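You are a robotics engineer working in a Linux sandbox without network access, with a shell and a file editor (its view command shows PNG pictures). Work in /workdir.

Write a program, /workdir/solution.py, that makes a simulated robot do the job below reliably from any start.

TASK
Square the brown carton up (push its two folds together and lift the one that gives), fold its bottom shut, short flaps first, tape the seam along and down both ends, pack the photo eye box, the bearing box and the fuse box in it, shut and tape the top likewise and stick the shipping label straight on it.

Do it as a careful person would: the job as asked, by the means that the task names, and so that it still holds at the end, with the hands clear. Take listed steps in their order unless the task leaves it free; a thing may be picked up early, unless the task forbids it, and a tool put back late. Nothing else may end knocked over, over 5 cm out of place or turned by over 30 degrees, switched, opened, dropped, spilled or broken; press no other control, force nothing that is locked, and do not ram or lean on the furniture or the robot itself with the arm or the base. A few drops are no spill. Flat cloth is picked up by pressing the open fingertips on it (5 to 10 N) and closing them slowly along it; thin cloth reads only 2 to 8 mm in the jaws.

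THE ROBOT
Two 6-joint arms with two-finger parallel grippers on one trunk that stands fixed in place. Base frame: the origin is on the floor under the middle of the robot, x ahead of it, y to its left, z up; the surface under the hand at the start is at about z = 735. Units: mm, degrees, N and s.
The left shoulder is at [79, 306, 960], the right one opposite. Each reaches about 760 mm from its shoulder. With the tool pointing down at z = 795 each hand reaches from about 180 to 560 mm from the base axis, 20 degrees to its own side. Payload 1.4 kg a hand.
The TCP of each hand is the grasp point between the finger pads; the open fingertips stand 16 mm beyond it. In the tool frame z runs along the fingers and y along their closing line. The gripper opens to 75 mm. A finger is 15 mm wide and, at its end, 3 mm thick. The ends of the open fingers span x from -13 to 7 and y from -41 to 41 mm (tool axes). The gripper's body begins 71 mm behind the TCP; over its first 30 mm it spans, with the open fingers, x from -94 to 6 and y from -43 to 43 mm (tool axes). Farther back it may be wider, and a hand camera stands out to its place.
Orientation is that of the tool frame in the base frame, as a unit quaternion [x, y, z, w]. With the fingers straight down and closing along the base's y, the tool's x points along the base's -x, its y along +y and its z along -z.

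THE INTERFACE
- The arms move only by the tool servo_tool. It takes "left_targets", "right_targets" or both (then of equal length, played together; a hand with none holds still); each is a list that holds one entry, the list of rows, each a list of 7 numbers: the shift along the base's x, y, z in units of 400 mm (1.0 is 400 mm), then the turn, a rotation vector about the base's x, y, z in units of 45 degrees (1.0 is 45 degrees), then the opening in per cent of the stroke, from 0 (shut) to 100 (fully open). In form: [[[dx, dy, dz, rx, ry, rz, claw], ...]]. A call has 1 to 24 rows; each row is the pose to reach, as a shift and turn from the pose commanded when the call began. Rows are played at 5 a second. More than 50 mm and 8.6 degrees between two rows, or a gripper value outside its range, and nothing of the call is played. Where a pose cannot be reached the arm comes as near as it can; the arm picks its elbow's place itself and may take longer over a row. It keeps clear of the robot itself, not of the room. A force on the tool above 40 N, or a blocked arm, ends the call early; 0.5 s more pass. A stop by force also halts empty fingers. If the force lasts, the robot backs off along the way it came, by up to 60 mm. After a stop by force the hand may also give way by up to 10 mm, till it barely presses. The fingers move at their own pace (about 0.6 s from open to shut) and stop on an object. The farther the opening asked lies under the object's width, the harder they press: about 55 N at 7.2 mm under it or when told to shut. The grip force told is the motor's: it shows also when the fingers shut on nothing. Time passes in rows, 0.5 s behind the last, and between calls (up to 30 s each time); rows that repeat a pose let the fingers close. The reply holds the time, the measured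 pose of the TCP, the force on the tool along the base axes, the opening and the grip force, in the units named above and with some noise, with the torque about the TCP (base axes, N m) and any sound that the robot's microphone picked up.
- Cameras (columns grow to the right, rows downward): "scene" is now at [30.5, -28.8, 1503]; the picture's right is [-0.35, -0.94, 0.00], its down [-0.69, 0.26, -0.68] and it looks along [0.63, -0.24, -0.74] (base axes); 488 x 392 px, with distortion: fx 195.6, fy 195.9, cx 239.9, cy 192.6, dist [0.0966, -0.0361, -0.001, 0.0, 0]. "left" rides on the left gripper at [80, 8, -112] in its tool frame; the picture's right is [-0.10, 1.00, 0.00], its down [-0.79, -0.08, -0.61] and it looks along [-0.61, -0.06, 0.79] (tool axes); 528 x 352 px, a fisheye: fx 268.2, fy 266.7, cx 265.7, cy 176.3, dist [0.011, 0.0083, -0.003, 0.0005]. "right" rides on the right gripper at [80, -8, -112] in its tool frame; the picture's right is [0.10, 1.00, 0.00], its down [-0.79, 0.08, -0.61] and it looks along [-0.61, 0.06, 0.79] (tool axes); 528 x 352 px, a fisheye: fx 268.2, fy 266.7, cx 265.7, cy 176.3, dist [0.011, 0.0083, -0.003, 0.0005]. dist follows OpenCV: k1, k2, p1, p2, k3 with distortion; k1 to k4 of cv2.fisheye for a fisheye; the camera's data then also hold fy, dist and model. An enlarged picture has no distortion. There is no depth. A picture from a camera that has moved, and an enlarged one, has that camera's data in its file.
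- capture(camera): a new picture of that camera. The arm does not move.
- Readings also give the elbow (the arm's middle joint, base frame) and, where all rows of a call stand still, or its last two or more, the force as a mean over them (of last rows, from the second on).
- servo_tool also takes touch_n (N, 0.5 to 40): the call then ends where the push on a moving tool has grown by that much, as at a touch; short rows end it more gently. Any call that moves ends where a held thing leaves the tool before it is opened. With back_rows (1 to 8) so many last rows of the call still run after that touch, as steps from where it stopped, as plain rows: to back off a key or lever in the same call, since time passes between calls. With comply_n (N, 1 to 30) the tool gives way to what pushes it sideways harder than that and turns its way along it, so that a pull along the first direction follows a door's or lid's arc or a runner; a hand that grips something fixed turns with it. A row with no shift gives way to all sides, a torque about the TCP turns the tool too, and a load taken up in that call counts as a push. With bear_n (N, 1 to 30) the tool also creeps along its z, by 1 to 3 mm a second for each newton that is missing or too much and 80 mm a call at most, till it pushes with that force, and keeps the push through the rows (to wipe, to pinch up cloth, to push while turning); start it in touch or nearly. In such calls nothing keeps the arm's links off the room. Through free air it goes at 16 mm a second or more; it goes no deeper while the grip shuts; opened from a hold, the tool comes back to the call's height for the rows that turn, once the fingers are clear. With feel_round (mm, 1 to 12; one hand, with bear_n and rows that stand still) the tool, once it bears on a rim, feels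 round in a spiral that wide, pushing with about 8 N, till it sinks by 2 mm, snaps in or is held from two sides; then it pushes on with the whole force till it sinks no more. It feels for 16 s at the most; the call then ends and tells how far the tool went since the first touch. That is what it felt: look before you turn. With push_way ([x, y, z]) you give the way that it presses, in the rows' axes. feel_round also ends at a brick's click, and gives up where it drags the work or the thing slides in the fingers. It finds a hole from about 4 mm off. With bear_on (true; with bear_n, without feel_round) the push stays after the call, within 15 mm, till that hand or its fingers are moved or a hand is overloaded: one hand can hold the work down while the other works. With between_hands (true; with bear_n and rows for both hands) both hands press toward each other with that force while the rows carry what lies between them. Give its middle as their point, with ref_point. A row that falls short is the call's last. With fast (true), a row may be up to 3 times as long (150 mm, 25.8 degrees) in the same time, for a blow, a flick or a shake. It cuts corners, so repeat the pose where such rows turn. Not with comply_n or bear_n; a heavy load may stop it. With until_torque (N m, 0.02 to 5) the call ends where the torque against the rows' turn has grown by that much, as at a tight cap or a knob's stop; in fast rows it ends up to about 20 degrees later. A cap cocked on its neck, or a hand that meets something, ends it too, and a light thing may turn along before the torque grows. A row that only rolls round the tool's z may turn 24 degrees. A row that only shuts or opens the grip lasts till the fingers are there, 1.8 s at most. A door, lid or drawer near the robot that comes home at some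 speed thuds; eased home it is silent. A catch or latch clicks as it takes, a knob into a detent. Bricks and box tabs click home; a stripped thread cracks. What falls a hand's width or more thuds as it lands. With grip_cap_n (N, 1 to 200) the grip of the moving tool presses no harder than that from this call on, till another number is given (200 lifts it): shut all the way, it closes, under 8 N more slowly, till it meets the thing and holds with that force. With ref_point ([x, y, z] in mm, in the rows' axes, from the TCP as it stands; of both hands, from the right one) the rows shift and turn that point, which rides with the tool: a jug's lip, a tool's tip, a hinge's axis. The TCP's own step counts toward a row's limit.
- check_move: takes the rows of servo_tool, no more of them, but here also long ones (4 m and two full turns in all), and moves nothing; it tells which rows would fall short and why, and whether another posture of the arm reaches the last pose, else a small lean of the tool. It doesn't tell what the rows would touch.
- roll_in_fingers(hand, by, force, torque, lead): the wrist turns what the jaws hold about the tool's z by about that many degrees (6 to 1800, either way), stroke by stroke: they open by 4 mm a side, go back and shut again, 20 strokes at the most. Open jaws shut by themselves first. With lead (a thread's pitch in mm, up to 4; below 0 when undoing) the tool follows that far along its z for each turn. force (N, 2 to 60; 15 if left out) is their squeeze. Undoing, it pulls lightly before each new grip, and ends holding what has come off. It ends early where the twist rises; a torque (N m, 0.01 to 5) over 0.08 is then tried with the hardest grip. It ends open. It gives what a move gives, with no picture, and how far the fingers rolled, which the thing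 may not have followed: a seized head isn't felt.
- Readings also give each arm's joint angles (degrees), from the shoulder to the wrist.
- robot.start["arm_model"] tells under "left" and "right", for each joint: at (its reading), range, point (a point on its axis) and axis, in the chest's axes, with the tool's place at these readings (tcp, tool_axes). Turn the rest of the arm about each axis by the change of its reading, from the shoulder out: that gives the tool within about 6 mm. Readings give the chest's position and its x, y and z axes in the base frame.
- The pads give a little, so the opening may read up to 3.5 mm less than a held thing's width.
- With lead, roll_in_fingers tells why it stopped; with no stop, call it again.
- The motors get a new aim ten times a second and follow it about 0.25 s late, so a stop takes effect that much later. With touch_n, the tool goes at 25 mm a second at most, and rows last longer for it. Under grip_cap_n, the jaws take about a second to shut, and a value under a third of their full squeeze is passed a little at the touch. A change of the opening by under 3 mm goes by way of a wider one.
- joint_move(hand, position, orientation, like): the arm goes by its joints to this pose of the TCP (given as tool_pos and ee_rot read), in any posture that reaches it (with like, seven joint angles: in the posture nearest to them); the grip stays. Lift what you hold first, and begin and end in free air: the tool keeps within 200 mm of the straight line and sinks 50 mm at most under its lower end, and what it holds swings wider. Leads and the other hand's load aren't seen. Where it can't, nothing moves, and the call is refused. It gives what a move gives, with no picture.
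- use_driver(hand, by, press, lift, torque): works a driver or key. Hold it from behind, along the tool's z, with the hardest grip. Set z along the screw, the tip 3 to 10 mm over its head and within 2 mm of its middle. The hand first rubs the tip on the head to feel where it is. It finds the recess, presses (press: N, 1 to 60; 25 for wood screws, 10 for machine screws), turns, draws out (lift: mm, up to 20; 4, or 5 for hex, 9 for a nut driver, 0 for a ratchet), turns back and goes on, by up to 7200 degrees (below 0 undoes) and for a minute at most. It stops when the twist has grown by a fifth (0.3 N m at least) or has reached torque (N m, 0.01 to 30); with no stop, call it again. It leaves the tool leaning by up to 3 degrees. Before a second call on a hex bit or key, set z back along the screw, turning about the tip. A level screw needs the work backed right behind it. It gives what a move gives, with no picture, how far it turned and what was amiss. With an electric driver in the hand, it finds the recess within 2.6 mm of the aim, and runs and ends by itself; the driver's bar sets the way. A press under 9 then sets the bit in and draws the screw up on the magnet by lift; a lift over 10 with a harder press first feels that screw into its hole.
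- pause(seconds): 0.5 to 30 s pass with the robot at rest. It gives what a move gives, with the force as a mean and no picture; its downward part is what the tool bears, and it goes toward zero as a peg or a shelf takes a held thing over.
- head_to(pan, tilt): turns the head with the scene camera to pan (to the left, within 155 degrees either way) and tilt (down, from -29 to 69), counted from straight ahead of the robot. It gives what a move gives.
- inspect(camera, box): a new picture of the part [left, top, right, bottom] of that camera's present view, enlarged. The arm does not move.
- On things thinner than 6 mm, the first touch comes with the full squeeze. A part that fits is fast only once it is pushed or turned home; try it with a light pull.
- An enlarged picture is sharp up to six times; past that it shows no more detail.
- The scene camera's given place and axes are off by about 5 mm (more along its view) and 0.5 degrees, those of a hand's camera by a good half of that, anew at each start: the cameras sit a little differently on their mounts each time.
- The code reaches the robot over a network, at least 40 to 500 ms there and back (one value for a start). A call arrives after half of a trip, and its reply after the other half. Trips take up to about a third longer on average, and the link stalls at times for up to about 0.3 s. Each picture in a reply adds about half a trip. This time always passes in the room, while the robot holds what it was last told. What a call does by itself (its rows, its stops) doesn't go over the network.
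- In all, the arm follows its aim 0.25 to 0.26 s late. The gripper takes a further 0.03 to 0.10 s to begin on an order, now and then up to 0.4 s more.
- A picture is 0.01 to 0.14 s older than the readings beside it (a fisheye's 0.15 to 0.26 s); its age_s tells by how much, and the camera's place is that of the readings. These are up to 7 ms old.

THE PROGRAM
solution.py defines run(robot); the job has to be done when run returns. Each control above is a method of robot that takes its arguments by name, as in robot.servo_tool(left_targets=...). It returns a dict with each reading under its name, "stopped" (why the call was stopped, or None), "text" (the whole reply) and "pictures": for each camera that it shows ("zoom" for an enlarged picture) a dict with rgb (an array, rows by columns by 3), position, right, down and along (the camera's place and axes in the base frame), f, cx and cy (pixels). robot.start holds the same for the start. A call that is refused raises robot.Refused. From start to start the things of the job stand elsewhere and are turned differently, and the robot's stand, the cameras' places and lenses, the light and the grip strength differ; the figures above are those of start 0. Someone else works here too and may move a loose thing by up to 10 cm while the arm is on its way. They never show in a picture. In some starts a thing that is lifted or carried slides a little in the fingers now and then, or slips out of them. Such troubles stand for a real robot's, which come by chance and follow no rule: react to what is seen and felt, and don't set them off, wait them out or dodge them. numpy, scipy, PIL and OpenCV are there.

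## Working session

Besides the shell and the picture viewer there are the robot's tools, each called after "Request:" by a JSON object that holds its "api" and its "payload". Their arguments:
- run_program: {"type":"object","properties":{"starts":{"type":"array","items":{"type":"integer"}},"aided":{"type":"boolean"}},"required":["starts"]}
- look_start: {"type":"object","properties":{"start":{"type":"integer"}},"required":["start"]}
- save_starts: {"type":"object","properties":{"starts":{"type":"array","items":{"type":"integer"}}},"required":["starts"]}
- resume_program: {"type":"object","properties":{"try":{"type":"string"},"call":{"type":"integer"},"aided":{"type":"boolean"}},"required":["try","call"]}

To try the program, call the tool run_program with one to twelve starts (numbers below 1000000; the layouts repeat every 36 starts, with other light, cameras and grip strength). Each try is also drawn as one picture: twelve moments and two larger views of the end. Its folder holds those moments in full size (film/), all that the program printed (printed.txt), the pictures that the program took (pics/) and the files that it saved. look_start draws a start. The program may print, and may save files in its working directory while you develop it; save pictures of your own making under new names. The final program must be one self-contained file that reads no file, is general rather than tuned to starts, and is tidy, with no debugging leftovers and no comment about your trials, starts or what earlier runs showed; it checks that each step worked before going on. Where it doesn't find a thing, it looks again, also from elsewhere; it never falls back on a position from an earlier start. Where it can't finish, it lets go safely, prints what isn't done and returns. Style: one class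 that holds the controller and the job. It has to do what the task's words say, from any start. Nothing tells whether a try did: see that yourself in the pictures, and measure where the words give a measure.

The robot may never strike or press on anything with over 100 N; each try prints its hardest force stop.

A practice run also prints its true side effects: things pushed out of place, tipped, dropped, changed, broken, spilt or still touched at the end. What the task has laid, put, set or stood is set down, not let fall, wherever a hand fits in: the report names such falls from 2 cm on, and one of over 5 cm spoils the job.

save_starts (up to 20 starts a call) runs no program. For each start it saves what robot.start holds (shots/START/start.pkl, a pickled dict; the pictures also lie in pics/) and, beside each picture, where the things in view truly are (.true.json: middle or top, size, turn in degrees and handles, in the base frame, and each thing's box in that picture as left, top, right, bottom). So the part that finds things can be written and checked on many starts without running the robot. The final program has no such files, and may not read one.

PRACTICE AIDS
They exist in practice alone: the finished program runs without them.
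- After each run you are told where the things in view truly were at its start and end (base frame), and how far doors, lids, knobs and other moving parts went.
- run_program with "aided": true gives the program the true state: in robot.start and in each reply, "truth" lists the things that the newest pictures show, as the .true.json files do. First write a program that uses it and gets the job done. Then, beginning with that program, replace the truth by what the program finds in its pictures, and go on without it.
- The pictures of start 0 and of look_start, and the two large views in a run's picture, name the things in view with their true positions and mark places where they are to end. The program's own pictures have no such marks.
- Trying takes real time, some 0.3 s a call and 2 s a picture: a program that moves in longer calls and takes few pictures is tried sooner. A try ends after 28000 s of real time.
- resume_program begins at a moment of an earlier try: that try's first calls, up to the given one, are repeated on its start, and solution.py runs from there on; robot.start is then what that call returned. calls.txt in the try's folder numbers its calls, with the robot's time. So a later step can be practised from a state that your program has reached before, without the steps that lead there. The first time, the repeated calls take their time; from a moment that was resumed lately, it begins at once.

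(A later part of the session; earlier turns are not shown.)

```bash
cd /workdir; cat src/e_arms.py src/f_look.py
```

```text
# ---------------------------------------------------------------- the job

PARKED = {'left': np.array([75., -10, 100, 75, 0, 0]), 'right': np.array([-85., -10, 100, 75, 0, 0])}
READY = {'left': np.array([-5., 0, 100, 60, 0, 0]), 'right': np.array([-18., 0, 100, 60, 0, 0])}
OTHER = {'left': 'right', 'right': 'left'}
GENTLE, FIRM = 25., 200.                             # caps on the grip force
YAWS = {'carton': range(0, 360, 6), 'tape gun': range(0, 360, 6), 'label': range(-60, 61, 6), 'leaflet': range(-40, 41, 4)}
CLOSE_UP = {'carton': 580, 'tape gun': 460, 'leaflet': 600}


class Packer:
    """Steers the arms, keeps track of the things on the table and does the job."""

    def __init__(self, robot):
        self.robot, self.reading, self.heard = robot, robot.start, ''
        self.command = {hand: np.r_[self.read_joints(hand), 75] for hand in SIDE}    # joints and opening
        self.errors = {hand: np.zeros(15) for hand in SIDE}     # of the joints, the arm's place and its camera
        self.mounts = {hand: inverse(self.read_pose(hand)) @ view_of(robot.start['pictures'][hand])['pose'] for hand in SIDE}
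        self.sightings, self.touches = ({hand: [] for hand in SIDE} for _ in range(2))
        self.loads, self.returns, self.cap = dict.fromkeys(SIDE, EMPTY), {}, FIRM
        self.scene, self.scene_error, self.near, self.left = None, np.eye(4), 150., 600.
        self.places, self.shape, self.corner, self.middle = {}, SHAPES['carton'], FLAT, UPSIDE_DOWN

    # ------------------------------------------------------------ moving

    def read_pose(self, hand):
        pose = shift(*self.reading[hand + '_tool_pos'])
        pose[:3, :3] = Rotation.from_quat(self.reading[hand + '_ee_rot']).as_matrix()
        return pose @ shift(z=TIP)

    def read_joints(self, hand):
        return solve_arm(hand, self.read_pose(hand))[0]

    def bent_joints(self, hand):
        """The readings with what the present push bends beyond them."""
        joints = self.read_joints(hand)
        return joints - (self.command[hand][:6] - joints) * STIFFNESS * FLEX

    def tip(self, hand):
        return true_pose(hand, self.bent_joints(hand), self.errors[hand])

    def opening(self, hand):
        return self.reading[hand + '_gripper_width']

    def posture(self, hand, poses):
        """The true joints for these poses, the frames of the arm, and the margin of its reach."""
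        stand = shift(*self.errors[hand][6:9])
        joints, room = solve_arm(hand, inverse(stand) @ poses)
        return joints, [stand @ frame for frame in arm_frames(hand, joints)], room

    def orders(self, hand, joints, frames, forces, load):
        """The joints to command so that the soft arm stands at these, bears its load and exerts these forces."""
        moments = (np.cross(direct(frames[-1], load.point), forces) + np.cross(direct(frames[-1], load.centre), load.weight * Z))
        give = joint_torques(frames, forces + load.weight * Z, moments) * (1 / STIFFNESS + FLEX)
        return joints - self.errors[hand][:6] - sag(frames), give

    def route_of(self, hand, whole):
        """The commands for a way. The robot takes an arm that lags by 130 mm for blocked."""
        idle, give = self.orders(hand, *self.posture(hand, whole.poses)[:2], whole.forces, self.loads[hand])
        lag = length(origin(arm_frames(hand, idle + give)[-1]) - origin(arm_frames(hand, idle)[-1]))
        joints = idle + give * (112 / np.maximum(lag, 112))[:, None]
        return np.column_stack([np.clip(joints, JOINT_LOW + .5, JOINT_HIGH - .5), whole.widths])

    def drive(self, routes, step=36, hold=0):
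        """Takes the arms through lists of commands together, by rows of up to step mm."""
        def tools(hand, commands):
            return arm_frames(hand, commands[:, :6])[-1] @ shift(z=-TIP)
        count, cuts, rows = max(map(len, routes.values())) + hold, 1, {}
        routes = {hand: np.vstack([self.command[hand], route, *[route[-1]] * (count - len(route))]) for hand, route in routes.items()}
        for hand, route in routes.items():
            poses = tools(hand, route)
            steps = np.array([six_of(pose) for pose in inverse(poses[:-1]) @ poses[1:]])
            cuts = np.maximum(cuts, np.ceil(np.max([length(steps[:, :3]) / step, length(steps[:, 3:]) / 7,
                                                    abs(np.diff(route[:, :6], axis=0)).max(1) / 7], 0)).astype(int))
        for hand, route in routes.items():
            rows[hand] = np.vstack([np.linspace([*a[:6], b[6]], b, n + 1)[1:] for a, b, n in zip(route, route[1:], cuts)])
        for first in range(0, cuts.sum(), 24):
            targets = {}
            for hand in rows:
                start, *poses = tools(hand, np.vstack([self.command[hand], rows[hand][first:first + 24]]))
                targets[hand + '_targets'] = [[
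                    [*((origin(pose) - origin(start)) / 400).tolist(), *(six_of(pose @ inverse(start))[3:] / 45).tolist(), float(row[6]) / .75]
                    for pose, row in zip(poses, rows[hand][first:])]]
            self.reading = self.robot.servo_tool(**targets, grip_cap_n=self.cap)
            self.heard += str(self.reading.get('heard', ''))
            self.command.update({hand: rows[hand][:first + 24][-1] for hand in rows})
            stop = self.reading['stopped']
            if stop or 'out of reach' in self.reading['text']:
                rest = {hand: rows.get(hand, self.command[hand][None]) for hand in SIDE}
                self.anchor()
                if not stop or 'left the tool' not in stop or any(self.loads[hand].weight for hand in SIDE):
                    raise RuntimeError(stop or 'a pose was out of reach')
                done = first + int(re.search(r'row (\d+)', stop)[1]) - 1
                return self.drive({hand: route[min(done, len(route) - 1):] for hand, route in rest.items()}, step)

    def anchor(self):
        """After a stop the robot has changed its aim; this gives it a known one where the arms stand."""
        for hand in SIDE:
            joints = self.read_joints(hand)
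            self.command[hand] = np.r_[joints, self.command[hand][6]]
            tool = arm_frames(hand, joints)[-1] @ shift(z=-TIP)
            try:
                self.reading = self.robot.joint_move(hand=hand, position=origin(tool).tolist(),
                                                     orientation=Rotation.from_matrix(tool[:3, :3]).as_quat().tolist())
            except self.robot.Refused:
                continue

    def follow(self, ways, step=14, hold=1):
        self.drive({hand: self.route_of(hand, whole) for hand, whole in ways.items()}, step, hold)

    def phase(self, plans, k, step=14, hold=1):
        """Follows one phase of the hands' plans."""
        self.follow({hand: phases[k] for hand, phases in plans.items()}, step, hold)

    def level(self, hand, whole):
        """The joints stick: brings the tip to the very height at which a way ends, and gives the shift that this took."""
        rise = 0
        for _ in range(6):
            miss = whole.poses[-1, 2, 3] - self.tip(hand)[2, 3]
            if abs(miss) < .7:
                break
            rise = np.clip(rise + miss, -12, 12)
            self.follow({hand: moved(shift(z=rise), part(whole, [-1]))})
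        return shift(z=rise)

    def arm_blocks(self, hand, joints):
        frames = arm_frames(hand, joints + self.errors[hand][:6])
        parts = [carry(frames[6], corners) for corners in HAND_BLOCKS]
        parts += [carry(frames[1], UPPER_ARM_BLOCK), carry(frames[2], block((0, FOREARM + 35), (-40, 40), (0, ELBOW_RISE + 40)))]
        return [corners + self.errors[hand][6:9] for corners in parts]

    def table(self):
        return block((self.near, 1200), (-1200, 900), (TABLE - 60, TABLE))

    def blocks(self, names):
        return [carry(on_table(*self.places[name]), corners) for name in names if name in self.places
                for corners in HULLS.get(name, [bounds(self.shape)])]

    def arm_balls(self, frames, widths, balls):
        """The middles and radii of balls round the hand and the forearm."""
        arm = np.stack([origin(frames[4]), origin(frames[3]), origin(frames[2] @ shift(130, 0, ELBOW_RISE))], -2)
        return np.concatenate([hand_balls(frames[6], widths, balls), arm], -2), np.r_[balls[:, 3], 40, 42, 40]

    @staticmethod
    def body_margin(frames, middles, radii):
        """How far the balls of a hand stay from its own upper arm and from the trunk."""
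        middles, radii = middles[..., :-3, :], radii[:-3]
        gaps = [gap(carry(inverse(frames[1]), middles), UPPER_ARM_BLOCK), *(gap(middles, corners) for corners in TRUNK)]
        return (np.min(gaps, 0) - radii).min(-1)

    def travel(self, goals):
        """Takes hands to these commands round all that is in the way."""
        routes = {}
        for hand, goal in goals.items():
            start, other = self.command[hand], OTHER[hand]
            balls = np.vstack([FINGER_BALLS, HAND_BALLS, self.loads[hand].balls])
            others = [self.command[other], *routes.get(other, [])[::-4]]
            blocks = [self.table(), *self.blocks(self.places), *(b for q in others for b in self.arm_blocks(other, q[:6]))]

            def joints(bends, count):
                t = np.linspace(0, 1, count + 1)[:, None]
                bends = bends[..., None, :]
                bowed = start[:6] + t * (goal - start)[:6] + sin(180 * t) * bends[..., :6] + sin(360 * t) * bends[..., 6:]
                return np.clip(bowed, JOINT_LOW + .5, JOINT_HIGH - .5)

            def cost(bends):
                path = joints(bends, 18)
                frames = [shift(*self.errors[hand][6:9]) @ frame for frame in arm_frames(hand, path + self.errors[hand][:6])]
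                middles, radii = self.arm_balls(frames, np.full(path.shape[:-1], max(start[6], goal[6])), balls)
                margin = np.min([self.body_margin(frames, middles, radii),
                                 *((gap(middles, corners) - radii).min(-1) for corners in blocks)], 0)
                return dread(margin, 12).mean(-1) * 4 + length(np.diff(path, axis=-2)).sum(-1) / 25
            bends = search(cost, np.zeros(12), np.repeat((22, 8), 6), 40, 5)[0]
            count = 1 + int(abs(np.diff(joints(bends, 18), axis=0)).max(1).sum() / 5)
            routes[hand] = np.column_stack([joints(bends, count)[1:], np.full(count, goal[6])])
        self.drive(routes)

    def approach(self, plans):
        """Brings hands to the beginning of their plans, and through the first phase."""
        self.travel({hand: self.route_of(hand, part(phases[0], [0]))[0] for hand, phases in plans.items()})
        self.phase(plans, 0, 22)

    def stand_back(self, postures=READY, hands=SIDE):
        goals = {hand: np.r_[postures[hand], self.command[hand][6]] for hand in hands}
        goals = {hand: goal for hand, goal in goals.items() if abs(goal - self.command[hand]).max() > 3}
        if goals:
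            self.travel(goals)

    # ------------------------------------------------------------ planning

    def hindrance(self, middles, radii, boxes):
        """The cost of balls coming near the things beside the carton; boxes is the most that a box can cost."""
        total = 0
        for name in set(self.places) - {'carton'}:
            margin = np.min([(gap(middles, corners) - radii).min((-1, -2)) for corners in self.blocks([name])], 0)
            total = total + np.minimum(dread(margin, 7), boxes if name in BOXES else np.inf)
        return total

    def rate(self, hand, action, starts, goals=None, load=EMPTY, boxes=np.inf):
        """The cost of each option of an action, for each of these places or of these moves of its frame."""
        ways = Way(*map(np.stack, zip(*(chain(phases) for _, phases in action))))
        count = len(ways.widths[0])
        ways = part(ways, (slice(None), np.unique(np.linspace(0, count - 1, 1 + count // 2 if np.ndim(goals) + np.ndim(starts) > 2 else count).round().astype(int))))
        stands = between(starts, starts if goals is None else goals, ways.shares[0])[..., None, :, :, :]
        poses = stands @ ways.poses
        room = solve_arm(hand, shift(*-self.errors[hand][6:9]) @ poses)[1].min(-1)
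        costs = np.array([cost for cost, _ in action]) + dread(room, 2.5)
        hopeful = costs < np.minimum(costs.min(-1, keepdims=True) + 25, 60)
        joints, frames, room = self.posture(hand, poses[hopeful])
        idle, give = self.orders(hand, joints, frames, direct(stands, ways.forces)[hopeful], load)
        room = np.minimum(idle + give - JOINT_LOW, JOINT_HIGH - idle - give).min((-1, -2))
        widths = np.broadcast_to(ways.widths, poses.shape[:-2])[hopeful]
        middles, radii = self.arm_balls(frames, widths, np.vstack([FINGER_BALLS, load.balls, HAND_BALLS]))
        own = slice(len(FINGER_BALLS) + len(load.balls), None)
        extra = dread(room, 2) / 2 + self.hindrance(middles, radii, boxes)
        extra += dread((gap(middles[..., own, :], self.table()) - radii[own]).min((-1, -2)), 3)
        extra += dread(self.body_margin(frames, middles, radii).min(-1), 8)
        costs[hopeful] += extra
        costs[~hopeful] += 60
        return costs

    def effort(self, works, starts, goals=None, boxes=np.inf):
        """The cost of works, each a hand, an action and perhaps a load, when they are done in the best way."""
        return sum(self.rate(hand, action, starts, goals, *load, boxes=boxes).min(-1) for hand, action, *load in works)

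    def plan(self, hand, action, start=None, goal=None, load=EMPTY):
        """The phases of an action's best option, in the base frame; at the carton if no place is given."""
        start = self.places['carton'] if start is None else start
        costs = self.rate(hand, action, start, goal, load)
        if costs.min() > 75:
            raise RuntimeError(f'the {hand} hand has no way there')
        return [moved(between(start, start if goal is None else goal, whole.shares), whole) for whole in action[costs.argmin()][1]]

    def crowding(self, hull, start, goals, boxes=np.inf, overhang=25):
        """The cost of the carton's going to these places: for the way, what is near it and the table's edges."""
        balls, radius = floor_balls(hull)
        corners = carry(on_table(*goals.T), hull)
        edge = np.minimum(corners[..., 0].min(-1) - self.near + overhang, self.left - corners[..., 1].max(-1))
        moves = abs(goals - start) @ (1 / 70, 1 / 70, 1 / 25)
        near = self.hindrance(carry(between(start, goals, (.25, .5, .75, 1)), balls), radius, boxes)
        return near + dread(edge, 8) + moves + 3 * (moves > 0)

    # ------------------------------------------------------------ looking

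    def scene_view(self, picture):
        view = view_of(picture)
        return dict(view, pose=view['pose'] @ self.scene_error)

    def hand_view(self, hand):
        """A picture of a hand's camera; the arm must have been at rest."""
        picture = self.robot.capture(camera=hand)['pictures'][hand]
        return dict(view_of(picture), pose=self.tip(hand) @ self.mounts[hand] @ nudge(self.errors[hand][9:]))

    def turn_head(self, pan):
        self.reading = self.robot.head_to(pan=pan, tilt=56.)
        self.scene = self.scene_view(self.robot.capture(camera='scene')['pictures']['scene'])

    def zoom(self, point, size):
        """An enlarged picture, size mm wide, round a point."""
        whole = np.array(self.scene['light'].shape[::-1])
        half = size / 2 * self.scene['f'] / length(point - origin(self.scene['pose'])) * whole / whole[0]
        middle = np.clip(project(self.scene, np.array(point, float)), half, whole - half)
        box = np.r_[middle - half, middle + half].astype(int).tolist()
        return self.scene_view(self.robot.inspect(camera='scene', box=box)['pictures']['zoom'])

    def overviews(self):
        """Views of the whole table, set after set: from the head, from the head turned, and from the hands."""
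        for pan in (-15., -35., 10.):
            self.turn_head(pan)
            yield [self.scene, self.zoom((480, 130, TABLE), 800), self.zoom((520, -400, TABLE), 900)]
        self.stand_back()
        self.reading = self.robot.pause(seconds=1.)
        views = [self.hand_view(hand) for hand in SIDE]
        self.stand_back(PARKED)
        yield views

    def close_up(self, name, place):
        """Refines a thing's place in an enlarged picture. Gives that picture, or None if it is not there."""
        middle = carry(on_table(*place), bounds(SHAPES[name])).mean(0)
        view = self.zoom(middle, CLOSE_UP.get(name, 320))
        if name == 'leaflet':
            self.places[name] = np.array(place)
            return view
        if name == 'carton':
            opposite = (*(2 * middle[:2] - place[:2]), place[2] + 180)
            place = min((settle(view, name, guess)[0] for guess in (place, opposite)), key=lambda guess: slot_light(view, guess))
        place, share = settle(view, name, place)
        if share > .45:
            self.places[name] = np.array([*place[:2], wrap(place[2])])
            return view

    def find(self, names):
        """Searches the table for these things, and gives an enlarged picture of each."""
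        self.stand_back(PARKED)
        found = {}
        for views in self.overviews():
            if not self.places:
                self.near, self.left = table_edges(self.scene)
            for name in set(names) - set(found):
                xs = 560 if name == 'leaflet' else 150, 1000
                score, place = max(scan(view, MARKS[name], xs, (-850, self.left), YAWS.get(name, range(0, 180, 6))) for view in views)
                view = score > .4 and self.close_up(name, place)
                if view:
                    found[name] = view
            if len(found) == len(names):
                return found
        raise RuntimeError('not found: ' + ', '.join(set(names) - set(found)))

    def refind(self, name):
        """Looks at a thing where it was, and searches for it if it has gone."""
        if not self.close_up(name, self.places[name]):
            self.find([name])

    def survey(self):
        """Finds everything, and from the things' known sizes how the head camera sits on its mount."""
        views = self.find(list(MARKS))
        del views['leaflet']

        def model(values):
            return [(dict(view, pose=view['pose'] @ nudge(values[:6])), placed(on_table(*place), SHAPES[name]))
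                    for (name, view), place in zip(views.items(), values[6:].reshape(-1, 3))]
        start = np.concatenate([np.zeros(6), *(self.places[name] for name in views)])
        values = fit(model, start, [5, 7, 9, .5, .5, .5] + [30, 30, 10] * len(views), (8, 8, 4, 2, 2))[0]
        self.scene_error = self.scene_error @ nudge(values[:6])
        self.places.update(zip(views, values[6:].reshape(-1, 3)))

    def view_points(self, hand, count=8):
        """Postures, as unlike as can be, in which a hand's camera sees much of what is on the table."""
        random, tries = np.random.default_rng(1), 3000
        carton = carry(on_table(*self.places['carton']), bounds(self.shape)).mean(0)
        others = np.mean([(*self.places[name][:2], TABLE) for name in (*BOXES, 'label')], 0)
        poses = (aim(random.uniform(-70, 70, tries) - 30 * SIDE[hand], random.uniform(-5, 45, tries))
                 @ turn(X, random.uniform(-35, 35, tries)) @ turn(Z, random.uniform(-50, 50, tries)))
        camera = (carton + (others - carton) * (.55 if hand == 'left' else .05) + random.normal(0, 20, (tries, 3))
                  - direct(poses, (-.35, 0, .94)) * random.uniform(280, 400, (tries, 1)))
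        poses[:, :3, 3] = camera - direct(poses, origin(self.mounts[hand]))
        joints, frames, room = self.posture(hand, poses)
        middles, radii = self.arm_balls(frames, np.zeros(tries), np.vstack([FINGER_BALLS, HAND_BALLS]))
        margin = np.min([(gap(middles, corners) - radii).min(-1) for corners in self.blocks(self.places)], 0)
        margin = np.minimum(margin, self.body_margin(frames, middles, radii))
        joints = joints[(room > 8) & (margin > 55) & (origin(poses)[:, 2] > TABLE + 120) & (poses[:, 2, 2] < -.55)][:150]
        chosen = joints[:1]
        while len(chosen) < count:
            chosen = np.vstack([chosen, joints[length((joints[:, None] - chosen) * (2, 1, 1, 1, 1, .7)).min(1).argmax()]])
        return chosen[np.argsort(chosen[:, 5])]

    def fit_arm(self, hand):
        """Fits the errors of an arm to where its camera was seen to be and where it touched the table."""
        joints, cameras, weights = map(np.array, zip(*self.sightings[hand]))
        usual = np.array([1, 1, 1, 5, 5, 3, 20, 20, 20, 2.5, 2.5, 4, .35, .35, .35])

        def misses(errors):
            poses = inverse(cameras) @ true_pose(hand, joints, errors) @ self.mounts[hand] @ nudge(errors[9:])
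            heights = [(true_pose(hand, touch, errors)[2, 3] - TABLE - 1.2) / .3 for touch in self.touches[hand]]
            return np.concatenate([*(weight @ six_of(pose) for weight, pose in zip(weights, poses)), heights, errors / usual])
        self.errors[hand] = least_squares(misses, self.errors[hand], loss='soft_l1', f_scale=2).x

    def calibrate(self):
        """The arms are not where they read: each camera is located from the things in several postures."""
        before = dict(self.places)
        shape = [piece for name in set(MARKS) - {'leaflet'} for piece in placed(on_table(*self.places[name]), SHAPES[name])]
        for hand in SIDE:
            self.sightings[hand] = []
            for joints in self.view_points(hand):
                self.travel({hand: np.r_[joints, 0]})
                self.reading = self.robot.pause(seconds=.5)
                pose, share, information = locate(self.hand_view(hand), shape)
                if share > .4:
                    doubt = 4 * inverse(information + 1e-6 * np.eye(6)) + np.diag(np.repeat((.7, .15), 3) ** 2)
                    self.sightings[hand].append((self.bent_joints(hand), pose, np.linalg.cholesky(inverse(doubt)).T))
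            self.stand_back(PARKED, [hand])
        for name in ('carton', 'tape gun', *BOXES):
            self.refind(name)
        if length(self.places['carton'] - before['carton']) > 4 or min(map(len, self.sightings.values())) < 5:
            raise RuntimeError('the hands could not be located')
        for hand in SIDE:
            self.fit_arm(hand)

    def match_carton(self, view, shape, place):
        """The place that suits this shape of the carton best, and the share of its outline that is met there."""
        place = climb(lambda values: agreement(view, placed(on_table(*values), shape)), place, (10, 10, 6))[0]
        return fit(lambda values: [(view, placed(on_table(*values), shape))], place, (10, 10, 10), (16, 8, 4, 2, 2))[:2]

    def carton_view(self):
        self.stand_back()
        return self.zoom(carry(on_table(*self.places['carton']), bounds(self.shape)).mean(0), 620)

    def measure(self, *shapes):
        """Measures the carton, and tells which of these shapes it has; without any, it has kept its shape."""
        shapes = shapes or [self.shape]
        view = self.carton_view()
        matches = [self.match_carton(view, shape, self.places['carton']) for shape in shapes]
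        best = int(np.argmax([share for _, share in matches]))
        if matches[best][1] < .35:
            raise RuntimeError('the carton is not as it should be')
        self.places['carton'], self.shape = matches[best][0], shapes[best]
        return best

    def measure_corner(self):
        """Measures the lying carton and the angle between its walls."""
        def shape(values):
            return placed(on_table(*values[:3]), lying_shape(values[3]))
        view = self.carton_view()
        values = max((climb(lambda values: agreement(view, shape(values)), (*self.places['carton'], corner), (10, 10, 4, 8), 2)
                      for corner in (8, 45, 90)), key=lambda result: result[1])[0]
        values, share, _ = fit(lambda values: [(view, shape(values))], values, (10, 10, 10, 10), (16, 8, 4, 2, 2))
        if share < .35:
            raise RuntimeError('the carton is not as it should be')
        self.places['carton'], self.corner = values[:3], max(values[3], FLAT)
        self.shape = lying_shape(self.corner)

    def confirm(self, hand, name):
        """Checks with the camera of the hand that has come for a thing that it still lies there, and where exactly."""
        self.reading = self.robot.pause(seconds=.5)
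        view = self.hand_view(hand)
        place, share, _ = fit(lambda values: [(view, placed(on_table(*values), SHAPES[name]))], self.places[name], (4, 4, 3), (8, 4, 2, 2))
        if share < .25:
            raise RuntimeError(f'the {name} is no longer where it was')
        return place
```

```bash
cd /workdir; cat src/g_job.py src/h_pack.py
```

```text
    # ------------------------------------------------------------ handling

    def retry(self, work, *arguments, tries=3):
        """Does a piece of work; if it fails, the hands let go and it begins again."""
        for left in range(tries, 0, -1):
            try:
                return work(*arguments)
            except RuntimeError:
                if left == 1:
                    raise
                self.let_go()

    def let_go(self):
        """Puts back what the hands hold, and takes them clear."""
        for hand in SIDE:
            if self.opening(hand) < 1.5:
                self.loads[hand] = EMPTY
            tip = self.tip(hand)
            width = 0 if self.loads[hand].weight else min(75, self.opening(hand) + 12)
            self.follow({hand: way(shift(z=np.array([0, 60 * (tip[2, 3] < 1000)])) @ tip, width)})
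        for hand in SIDE:
            if self.loads[hand].weight:
                self.set_down(hand, *self.returns[hand])
        self.cap = FIRM
        self.stand_back()

    def grasp(self, hand, name, phases, load, width, cap):
        """Picks a thing up; width is what it measures between the fingers."""
        self.approach({hand: phases})
        offset = on_table(*self.confirm(hand, name)) @ inverse(on_table(*self.places[name]))
        _, down, shut, lift = (moved(offset, whole) for whole in phases)
        self.follow({hand: down})
        if length(origin(self.tip(hand)) - origin(down.poses[-1])) > 9:
            raise RuntimeError(f'the hand did not get round the {name}')
        self.cap = cap
        self.follow({hand: shut}, hold=5)
        if abs(self.opening(hand) - width) > 6:
            raise RuntimeError(f'the {name} is not in the fingers')
        self.loads[hand] = load
        self.returns[hand] = name, leaving(np.concatenate([lift.poses[::-1], shut.poses]), down.widths[0]), self.places[name]
        self.follow({hand: lift})
        if abs(self.opening(hand) - width) > 6:
            raise RuntimeError(f'the {name} slipped')
        del self.places[name]

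    def set_down(self, hand, name, phases, place=None):
        """Sets down what the hand holds; place is where that then lies on the table."""
        width = self.opening(hand)
        self.approach({hand: [part(phases[0], slice(-1))]})
        if abs(self.opening(hand) - width) > 6:
            raise RuntimeError(f'the {name} slipped')
        self.follow({hand: part(phases[0], [-1])}, 8, 2)
        self.loads[hand] = EMPTY
        self.phase({hand: phases}, 1, hold=3)
        self.phase({hand: phases}, 2, 22, 0)
        self.cap = FIRM
        if place is not None:
            self.places[name] = place

    def without(self, name, work):
        """Plans as if a thing were not on the table."""
        place = self.places.pop(name)
        try:
            return work(place)
        finally:
            self.places[name] = place

    def shift_box(self, name, drawback):
        """Carries a box to the spot on the table with the least drawback."""
        self.stand_back()
        self.refind(name)
        carton = self.blocks(['carton'])

        def options(start):
            grips = [(hand, box_grip(name, lean, 0)) for hand in SIDE for lean in (0, 15, 30, 44, -15, -30, -44)]
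            picks = [self.rate(hand, self.beside(carton, start, picking(name, grip)), start).min() for hand, grip in grips]
            for k in np.argsort(picks)[:4]:
                hand, grip = grips[k]
                put = putting(name, grip)

                def cost(spots):
                    balls, radius = floor_balls(HULLS[name][0] * (1, 1.5, 1))
                    balls = carry(on_table(*spots.T), balls)[:, None]
                    edge = np.minimum(spots[:, 0] - self.near, self.left - spots[:, 1]) - 45
                    hand_way = hand_balls(on_table(*spots.T) @ grip, np.full(len(spots), 60), HAND_BALLS)
                    crowd = sum(dread((gap(points, carton[0]) - size).reshape(len(spots), -1).min(1), 10)
                                for points, size in ((balls, radius), (hand_way, HAND_BALLS[:, 3])))
                    return (self.effort([(hand, put)], spots) + self.hindrance(balls, radius, np.inf) + crowd + dread(edge, 8)
                            + drawback(spots) + length(spots[:, :2] - start[:2]) / 150)
                spot, total = search(cost, (self.near + 110, 60, start[2]), (90, 130, 120), 120)
                yield total + picks[k], k, hand, grip, spot, self.plan(hand, self.beside(carton, start, picking(name, grip)), start)
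        _, _, hand, grip, spot, pick = self.without(name, lambda start: min(options(start)))
        self.grasp(hand, name, pick, box_load(name, grip), BOXES[name][1][1], GENTLE)
        self.set_down(hand, name, self.plan(hand, putting(name, grip), spot), spot)

    @staticmethod
    def beside(blocks, place, action):
        """An action at this place, with the cost of coming near these blocks."""
        return clear_of([carry(inverse(on_table(*place)), corners) for corners in blocks], action, 6, np.inf)

    def facing(self, yaw):
        """The carton's place, with that one of its two like directions that is nearer to yaw."""
        x, y, now = self.places['carton']
        self.places['carton'] = np.array([x, y, yaw + wrap(now - yaw, 180)])
        return self.places['carton']

    def slide(self, goal):
        """Slides the flat or the shut carton toward a place, with a fingertip of each hand on it."""
        start, hull = self.places['carton'], bounds(self.shape)
        points = block(*(np.linspace(low + 28, high - 28, 2 + int((high - low) / 110)) for low, high in zip(hull[0, :2], hull[7, :2])),
                       [min(hull[7, 2], 9) if self.corner < 20 else hull[7, 2]])
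        actions, choices = [sliding(*point) for point in points], []
        apart = length(points[:, None] - points)
        lopsided = length((points[:, None] + points)[..., :2] / 2 - hull.mean(0)[:2])
        for share in np.array((1, .6, .3)) * min(1, 40 / (abs(goal[2] - start[2]) + .1)):
            stop = start + share * (goal - start)
            left, right = (np.array([self.rate(hand, action, start, stop).min() for action in actions]) for hand in SIDE)
            leftward = (lambda ys: ys[:, None] - ys)(carry(between(start, stop, [.5])[0], points)[:, 1])
            costs = left[:, None] + right + dread(apart - 60, 40) + dread(leftward - 110, 20) + lopsided / 12 + 12 * (1 - share)
            choices.append((costs.min(), share, stop, np.unravel_index(costs.argmin(), costs.shape)))
        _, _, stop, chosen = min(choices)
        plans = {hand: self.plan(hand, actions[k], start, stop) for hand, k in zip(SIDE, chosen)}
        self.travel({hand: self.route_of(hand, plans[hand][0])[0] for hand in SIDE})
        self.phase(plans, 0)
        self.places['carton'] = stop

    def drag(self, goal):
        """Drags the open carton toward a place by one of its long flaps."""
        start, action, choices = self.places['carton'], dragging(self.middle), []
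        for hand, share in itertools.product(SIDE, (1, .75, .5, .3)):
            stop = start + share * (goal - start)
            choices.append((self.rate(hand, action, start, stop).min() + 16 * (1 - share), hand, share, stop))
        _, hand, _, stop = min(choices)
        plans = {hand: self.plan(hand, action, start, stop)}
        self.approach(plans)
        self.cap = GENTLE
        self.phase(plans, 1, hold=5)
        if not 1 < self.opening(hand) < 9:
            raise RuntimeError('the flap is not in the fingers')
        self.phase(plans, 2, 12, 2)
        self.places['carton'] = stop
        self.phase(plans, 3, hold=3)
        self.cap = FIRM
        self.phase(plans, 4, 25, 0)

    def bring(self, needs, yaw, move, hull=None):
        """Moves the carton, and boxes that are in the way, till needs(places, boxes) is low; it is to point about at yaw."""
        hull = bounds(self.shape) if hull is None else hull
        for _ in range(9):
            start = self.places['carton']

            def cost(places, boxes=3):
                return needs(places, boxes) + self.crowding(hull, start, places, boxes) + dread(50 - abs(places[:, 2] - yaw), 3)
            goal, least = search(cost, (*start[:2], yaw), (60, 70, 14))
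            if cost(start[None])[0] < least + 1:
                goal = start
            blame = {name: cost(goal[None], np.inf)[0] - self.without(name, lambda _: cost(goal[None], np.inf)[0])
                     for name in BOXES if name in self.places}
            if blame and max(blame.values()) > 7:
                zone = [carry(frame, hull) for frame in between(start, goal, (.5, 1))]
                self.retry(self.shift_box, max(blame, key=blame.get),
                           lambda spots: sum(dread(gap(vectors(*spots.T[:2], TABLE), corners) - 70, 35) for corners in zone))
            elif goal is start:
                return
            else:
                move(goal)
            self.measure()
        raise RuntimeError('the carton does not go where it is needed')

    def tip_over(self, frame, half, before, after, shape, needs):
        """Gives the carton a quarter turn, into this shape and to where needs(places, boxes) is low."""
        start, works = self.places['carton'], [(hand, tipping(hand, frame, half, before, after)) for hand in SIDE]
        hull = bounds(self.shape + shape)
        goal = search(lambda places: self.effort(works, start, places) + needs(places, 3) + self.crowding(hull, start, places),
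                      start, (35, 45, 8))[0]
        plans = {hand: self.plan(hand, action, start, goal) for hand, action in works}
        self.approach(plans)
        self.phase(plans, 1, 8, 2)
        if length(origin(self.tip('left')) - origin(self.tip('right'))) < 2 * half - 25:
            raise RuntimeError('the carton is not between the hands')
        self.phase(plans, 2, 15)
        self.phase(plans, 3, 12, 0)
        self.places['carton'], earlier, self.shape = goal, self.shape, shape
        if self.measure(shape, earlier):
            raise RuntimeError('the carton did not turn over')

    # ------------------------------------------------------------ the steps

    def both(self, action, *arguments):
        return [(hand, action(hand, *arguments)) for hand in SIDE]

    def needs(self, works):
        return lambda places, boxes: self.effort(works, places, boxes=boxes)

    def square_up(self):
        """Opens the carton and holds it beyond square, for so long that it springs back to square."""
        first = self.both(tipping, ACROSS, 113.4, 78.4, UPSIDE_DOWN)
        for height in (9., 10.5, 7.5, 9.7, 11.5, 8.3, 9.):
            self.measure_corner()
            if 87.5 < self.corner < 94:
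                return
            if self.corner < 10:
                self.shape = SHAPES['carton']
                self.bring(self.needs(self.both(squaring, 'right', FLAT) + first), -90, self.slide)
            pusher = 'right' if self.corner < 90 else 'left'
            corner = min(self.corner, 180 - self.corner)
            plans = {hand: self.plan(hand, action) for hand, action in self.both(squaring, pusher, corner, height)}
            self.approach(plans)
            if corner > 10:
                self.follow({hand: chain(phases[3:5]) for hand, phases in plans.items()}, 20, 0)
            elif not self.break_open(plans):
                continue
            self.shape = lying_shape(80)
            self.phase(plans, 5, 12, 2)
            self.phase(plans, 6, 25, 0)
            self.phase({pusher: plans[pusher]}, 7, 10)
            self.reading = self.robot.pause(seconds=6. if pusher == 'right' else .5)
            self.phase({pusher: plans[pusher]}, 8, 18, 0)
        raise RuntimeError('the carton does not stay square')

    def break_open(self, plans):
        """Pushes the folds of the folded carton together and lifts one. If it does not give, the hands leave it."""
        def span():
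            return length(origin(self.tip('left')) - origin(self.tip('right')))
        self.phase(plans, 1, 4, 3)
        for hand in SIDE:
            if abs(self.tip(hand)[2, 3] - TABLE) < 7:
                self.touches[hand].append(self.bent_joints(hand))
                self.fit_arm(hand)
        self.phase(plans, 2, 6)
        rise = self.level('right', plans['right'][2])
        self.follow({'left': plans['left'][3], 'right': moved(rise, plans['right'][3])}, 10, 2)
        flat = span()
        self.phase(plans, 4, 6, 3)
        if flat - span() > 6:
            return True
        self.follow({hand: part(chain(phases[:5]), [14, 12, 10, 8, 6, 4, 3, 1, 0]) for hand, phases in plans.items()}, 15)
        return False

    def stand_up(self):
        self.measure()
        self.middle = UPSIDE_DOWN
        self.tip_over(ACROSS, 113.4, 78.4, UPSIDE_DOWN, standing(UPSIDE_DOWN), self.needs(self.both(creasing, UPSIDE_DOWN)))

    def fold_short_flaps(self):
        self.measure()
        works = self.both(creasing, self.middle)
        self.facing(-90)
        self.bring(self.needs(works), -90, self.drag)
        plans = {hand: self.plan(hand, action) for hand, action in works}
        self.approach(plans)
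        self.phase(plans, 1, 15, 15)
        self.phase(plans, 2, 20, 0)
        if self.measure(standing(self.middle, 90), standing(self.middle)):
            raise RuntimeError('the short flaps stay up')

    def choose_gun_grip(self):
        def best(place):
            grips = [(cost, gun_grip(*style)) for cost, style in styles({35: 0, 42: 1, 27: 2, 47: 3}, {-45: 0, -65: 2, -90: 5})]
            action = [(cost, taking(shift(z=GUN_REST) @ grip, 52, 100)) for cost, grip in grips]
            return grips[self.rate('right', action, place).argmin()][1], self.plan('right', action, place)
        return self.without('tape gun', best)

    def tape_shut(self):
        """Folds the long flaps, holds them with the left hand and tapes them with the right."""
        self.measure()
        grip, _ = self.choose_gun_grip()
        seam, side = holding(self.middle)
        folds = self.both(folding, self.middle)
        works = folds + [('left', seam), ('left', side), ('right', taping(self.middle, grip), gun_load(grip))]
        if self.middle == UPSIDE_DOWN:
            works += self.both(tipping, shift(), 78.4, UPSIDE_DOWN, 113.4)
        self.facing(0)
        self.bring(self.needs(works), 10, self.drag)
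        self.stand_back(PARKED, ['right'])
        self.refind('tape gun')

        plans = {hand: self.plan(hand, action) for hand, action in folds}
        seam, side = self.plan('left', seam), self.plan('left', side)
        self.approach(plans)
        self.phase(plans, 1, 10, 2)
        self.reading = self.robot.pause(seconds=8.)
        if max(self.tip(hand)[2, 3] for hand in SIDE) > plans['left'][1].poses[-1, 2, 3] + 14:
            raise RuntimeError('the long flaps do not shut')
        self.shape = standing(self.middle, 90, 90)
        self.follow({'left': chain([plans['left'][2], seam[0]])}, 15, 2)
        self.phase({'right': plans['right']}, 2, 22, 0)

        grip = self.take_gun()
        tape = self.plan('right', taping(self.middle, grip), load=self.loads['right'])
        self.approach({'right': tape})
        self.heard = ''
        self.roll(tape[1], seam[0])
        self.roll(tape[2], seam[0])
        self.follow({'left': chain([seam[1], side[0]])}, 15)
        self.roll(tape[3], side[0])
        self.roll(tape[4], side[0])
        early, self.heard = 'snap' in self.heard, ''
        for k in range(len(tape[5].poses)):
            if 'snap' not in self.heard:
                self.roll(part(tape[5], [k]), side[0])
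        cut = 'snap' in self.heard
        self.follow({'right': tape[6], 'left': side[1]}, 20)
        self.stand_back(hands=['left'])
        self.set_down('right', *self.returns['right'])
        if early:
            raise RuntimeError('the tape was not cut at the end of its way')
        self.measure()

    def take_gun(self):
        grip, pick = self.choose_gun_grip()
        self.grasp('right', 'tape gun', pick, gun_load(grip), 22, FIRM)
        return grip

    def roll(self, tape, hold):
        """The gun follows a way while the left hand holds the carton against it."""
        forces = hold.forces[-1] - .8 * tape.forces * (1, 1, 0)
        self.follow({'right': tape, 'left': way(hold.poses[-1], hold.widths[-1], forces)}, 11)

    def turn_upright(self):
        """Two quarter turns, over a short wall."""
        on_end = placed(shift(z=113.4) @ turn(Y, 90), carton_shape(upper=[90] * 4))
        self.facing(0)
        self.retry(self.tip_over, shift(), 78.4, UPSIDE_DOWN, 113.4, on_end, self.needs(self.both(tipping, shift(), 78.4, 113.4, UPRIGHT)))
        self.retry(self.tip_over, shift(), 78.4, 113.4, UPRIGHT, standing(UPRIGHT), lambda places, boxes: 0)
        self.middle = UPRIGHT

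    def packing_options(self, name):
        """For each hand and grip that fit in the carton: both, the packing and the picking."""
        grips = [box_grip(name, lean, x) for lean in (0, 12, -12, 22, -22) for x in (0, 12, -12)]
        options = [(grip, packing(name, grip)) for grip in grips]
        options = sorted((option for option in options if option[1]), key=lambda option: min(cost for cost, _ in option[1]))
        return [(hand, grip, action, [option for option in picking(name, grip) if option[0] < 5])
                for hand in SIDE for grip, action in options[:6]]

    def pick_costs(self, name, options):
        carton = self.blocks(['carton'])
        return self.without(name, lambda place: np.array([self.rate(hand, self.beside(carton, place, pick), place).min()
                                                          for hand, _, _, pick in options]))

    def place_for_packing(self):
        self.measure()
        options = {name: self.packing_options(name) for name in BOXES}
        picks = {name: np.minimum(self.pick_costs(name, options[name]), 10) for name in BOXES}

        def needs(places, boxes):
            return sum(np.min([self.effort([(hand, action)], places, boxes=0) + pick
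                               for (hand, _, action, _), pick in zip(options[name], picks[name])], 0) for name in BOXES)
        self.bring(needs, self.facing(-40)[2], self.drag)

    def pack(self, name):
        """Packs a box; one that no hand can take straight to the carton is first laid within reach."""
        options = self.packing_options(name)
        for _ in range(3):
            self.measure()
            self.refind(name)
            packs = np.array([self.effort([(hand, action)], self.places['carton']) for hand, _, action, _ in options])
            costs = packs + self.pick_costs(name, options)
            if costs.min() < packs.min() + 16:
                break
            hand, _, _, pick = options[packs.argmin()]
            self.shift_box(name, lambda spots: self.effort([(hand, pick)], spots))
        else:
            raise RuntimeError(f'the {name} is out of reach')
        hand, grip, action, pick = options[costs.argmin()]
        carton = self.blocks(['carton'])
        pick = self.without(name, lambda place: self.plan(hand, self.beside(carton, place, pick), place))
        self.grasp(hand, name, pick, box_load(name, grip), BOXES[name][1][1], GENTLE)
        self.set_down(hand, name, self.plan(hand, action))

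    def stick_label(self):
        self.measure()
        self.refind('label')
        top = UPRIGHT + HALF_HEIGHTS[0] + BOARD
        grips = [(cost, hand, label_grip(*style)) for hand in SIDE
                 for cost, style in styles({0: 0, 20: .5, -20: .5, 38: 1.5, -38: 1.5, 52: 4, -52: 4}, {90: 0, -90: 0})]
        picks = self.without('label', lambda place: [cost + self.effort([(hand, peeling(grip))], place) for cost, hand, grip in grips])
        options = []
        for k, side in itertools.product(np.argsort(picks)[:8], (30, -30)):
            _, hand, grip = grips[k]
            frame = shift(0, side, top)
            stick = sticking(frame, grip)
            options.append((picks[k], hand, grip, stick, dabbing(frame, stick[0][1][3].poses[0])))

        def costs(places, boxes):
            return np.array([pick + self.effort([(hand, stick), (OTHER[hand], dab)], places) for pick, hand, _, stick, dab in options])
        self.facing(0)
        self.bring(lambda places, boxes: costs(places, boxes).min(0), 0, self.slide)
        _, hand, grip, stick, dab = options[costs(self.places['carton'], 0).argmin()]
        pick = self.without('label', lambda place: self.plan(hand, peeling(grip), place))
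        stick, dab = {hand: self.plan(hand, stick)}, {OTHER[hand]: self.plan(OTHER[hand], dab)}
        self.approach({hand: pick})
        self.follow({hand: pick[1]}, 10, 2)
        self.follow({hand: pick[2]}, hold=5)
        self.follow({hand: pick[3]}, 7)
        self.approach(stick)
        self.phase(stick, 1, 6, 2)
        self.approach(dab)
        self.phase(stick, 2, 6, 2)
        self.phase(stick, 3, hold=3)
        self.phase(stick, 4, 8)
        self.stand_back(hands=[hand])
        self.phase(dab, 1)
        self.measure()

    def steps(self):
        shut = [('fold the short flaps', self.fold_short_flaps), ('fold the long flaps and tape the seam', self.tape_shut)]
        return [('find the things', self.survey), ('locate the hands', self.calibrate), ('square the carton up', self.square_up),
                ('stand it bottom up', self.stand_up), *((f'{name} of the bottom', step) for name, step in shut),
                ('turn it upright', self.turn_upright), ('bring it within reach', self.place_for_packing),
                *((f'pack the {name}', lambda name=name: self.pack(name)) for name in BOXES),
                *((f'{name} of the top', step) for name, step in shut), ('stick the label on', self.stick_label)]

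    def run(self):
        steps = self.steps()
        try:
            while steps:
                self.retry(steps[0][1])
                del steps[0]
            self.stand_back()
        except (RuntimeError, self.robot.Refused) as trouble:
            print(f'Stopped: {trouble}. Not done:', '; '.join(name for name, _ in steps))
            self.let_go()


def run(robot):
    Packer(robot).run()
```

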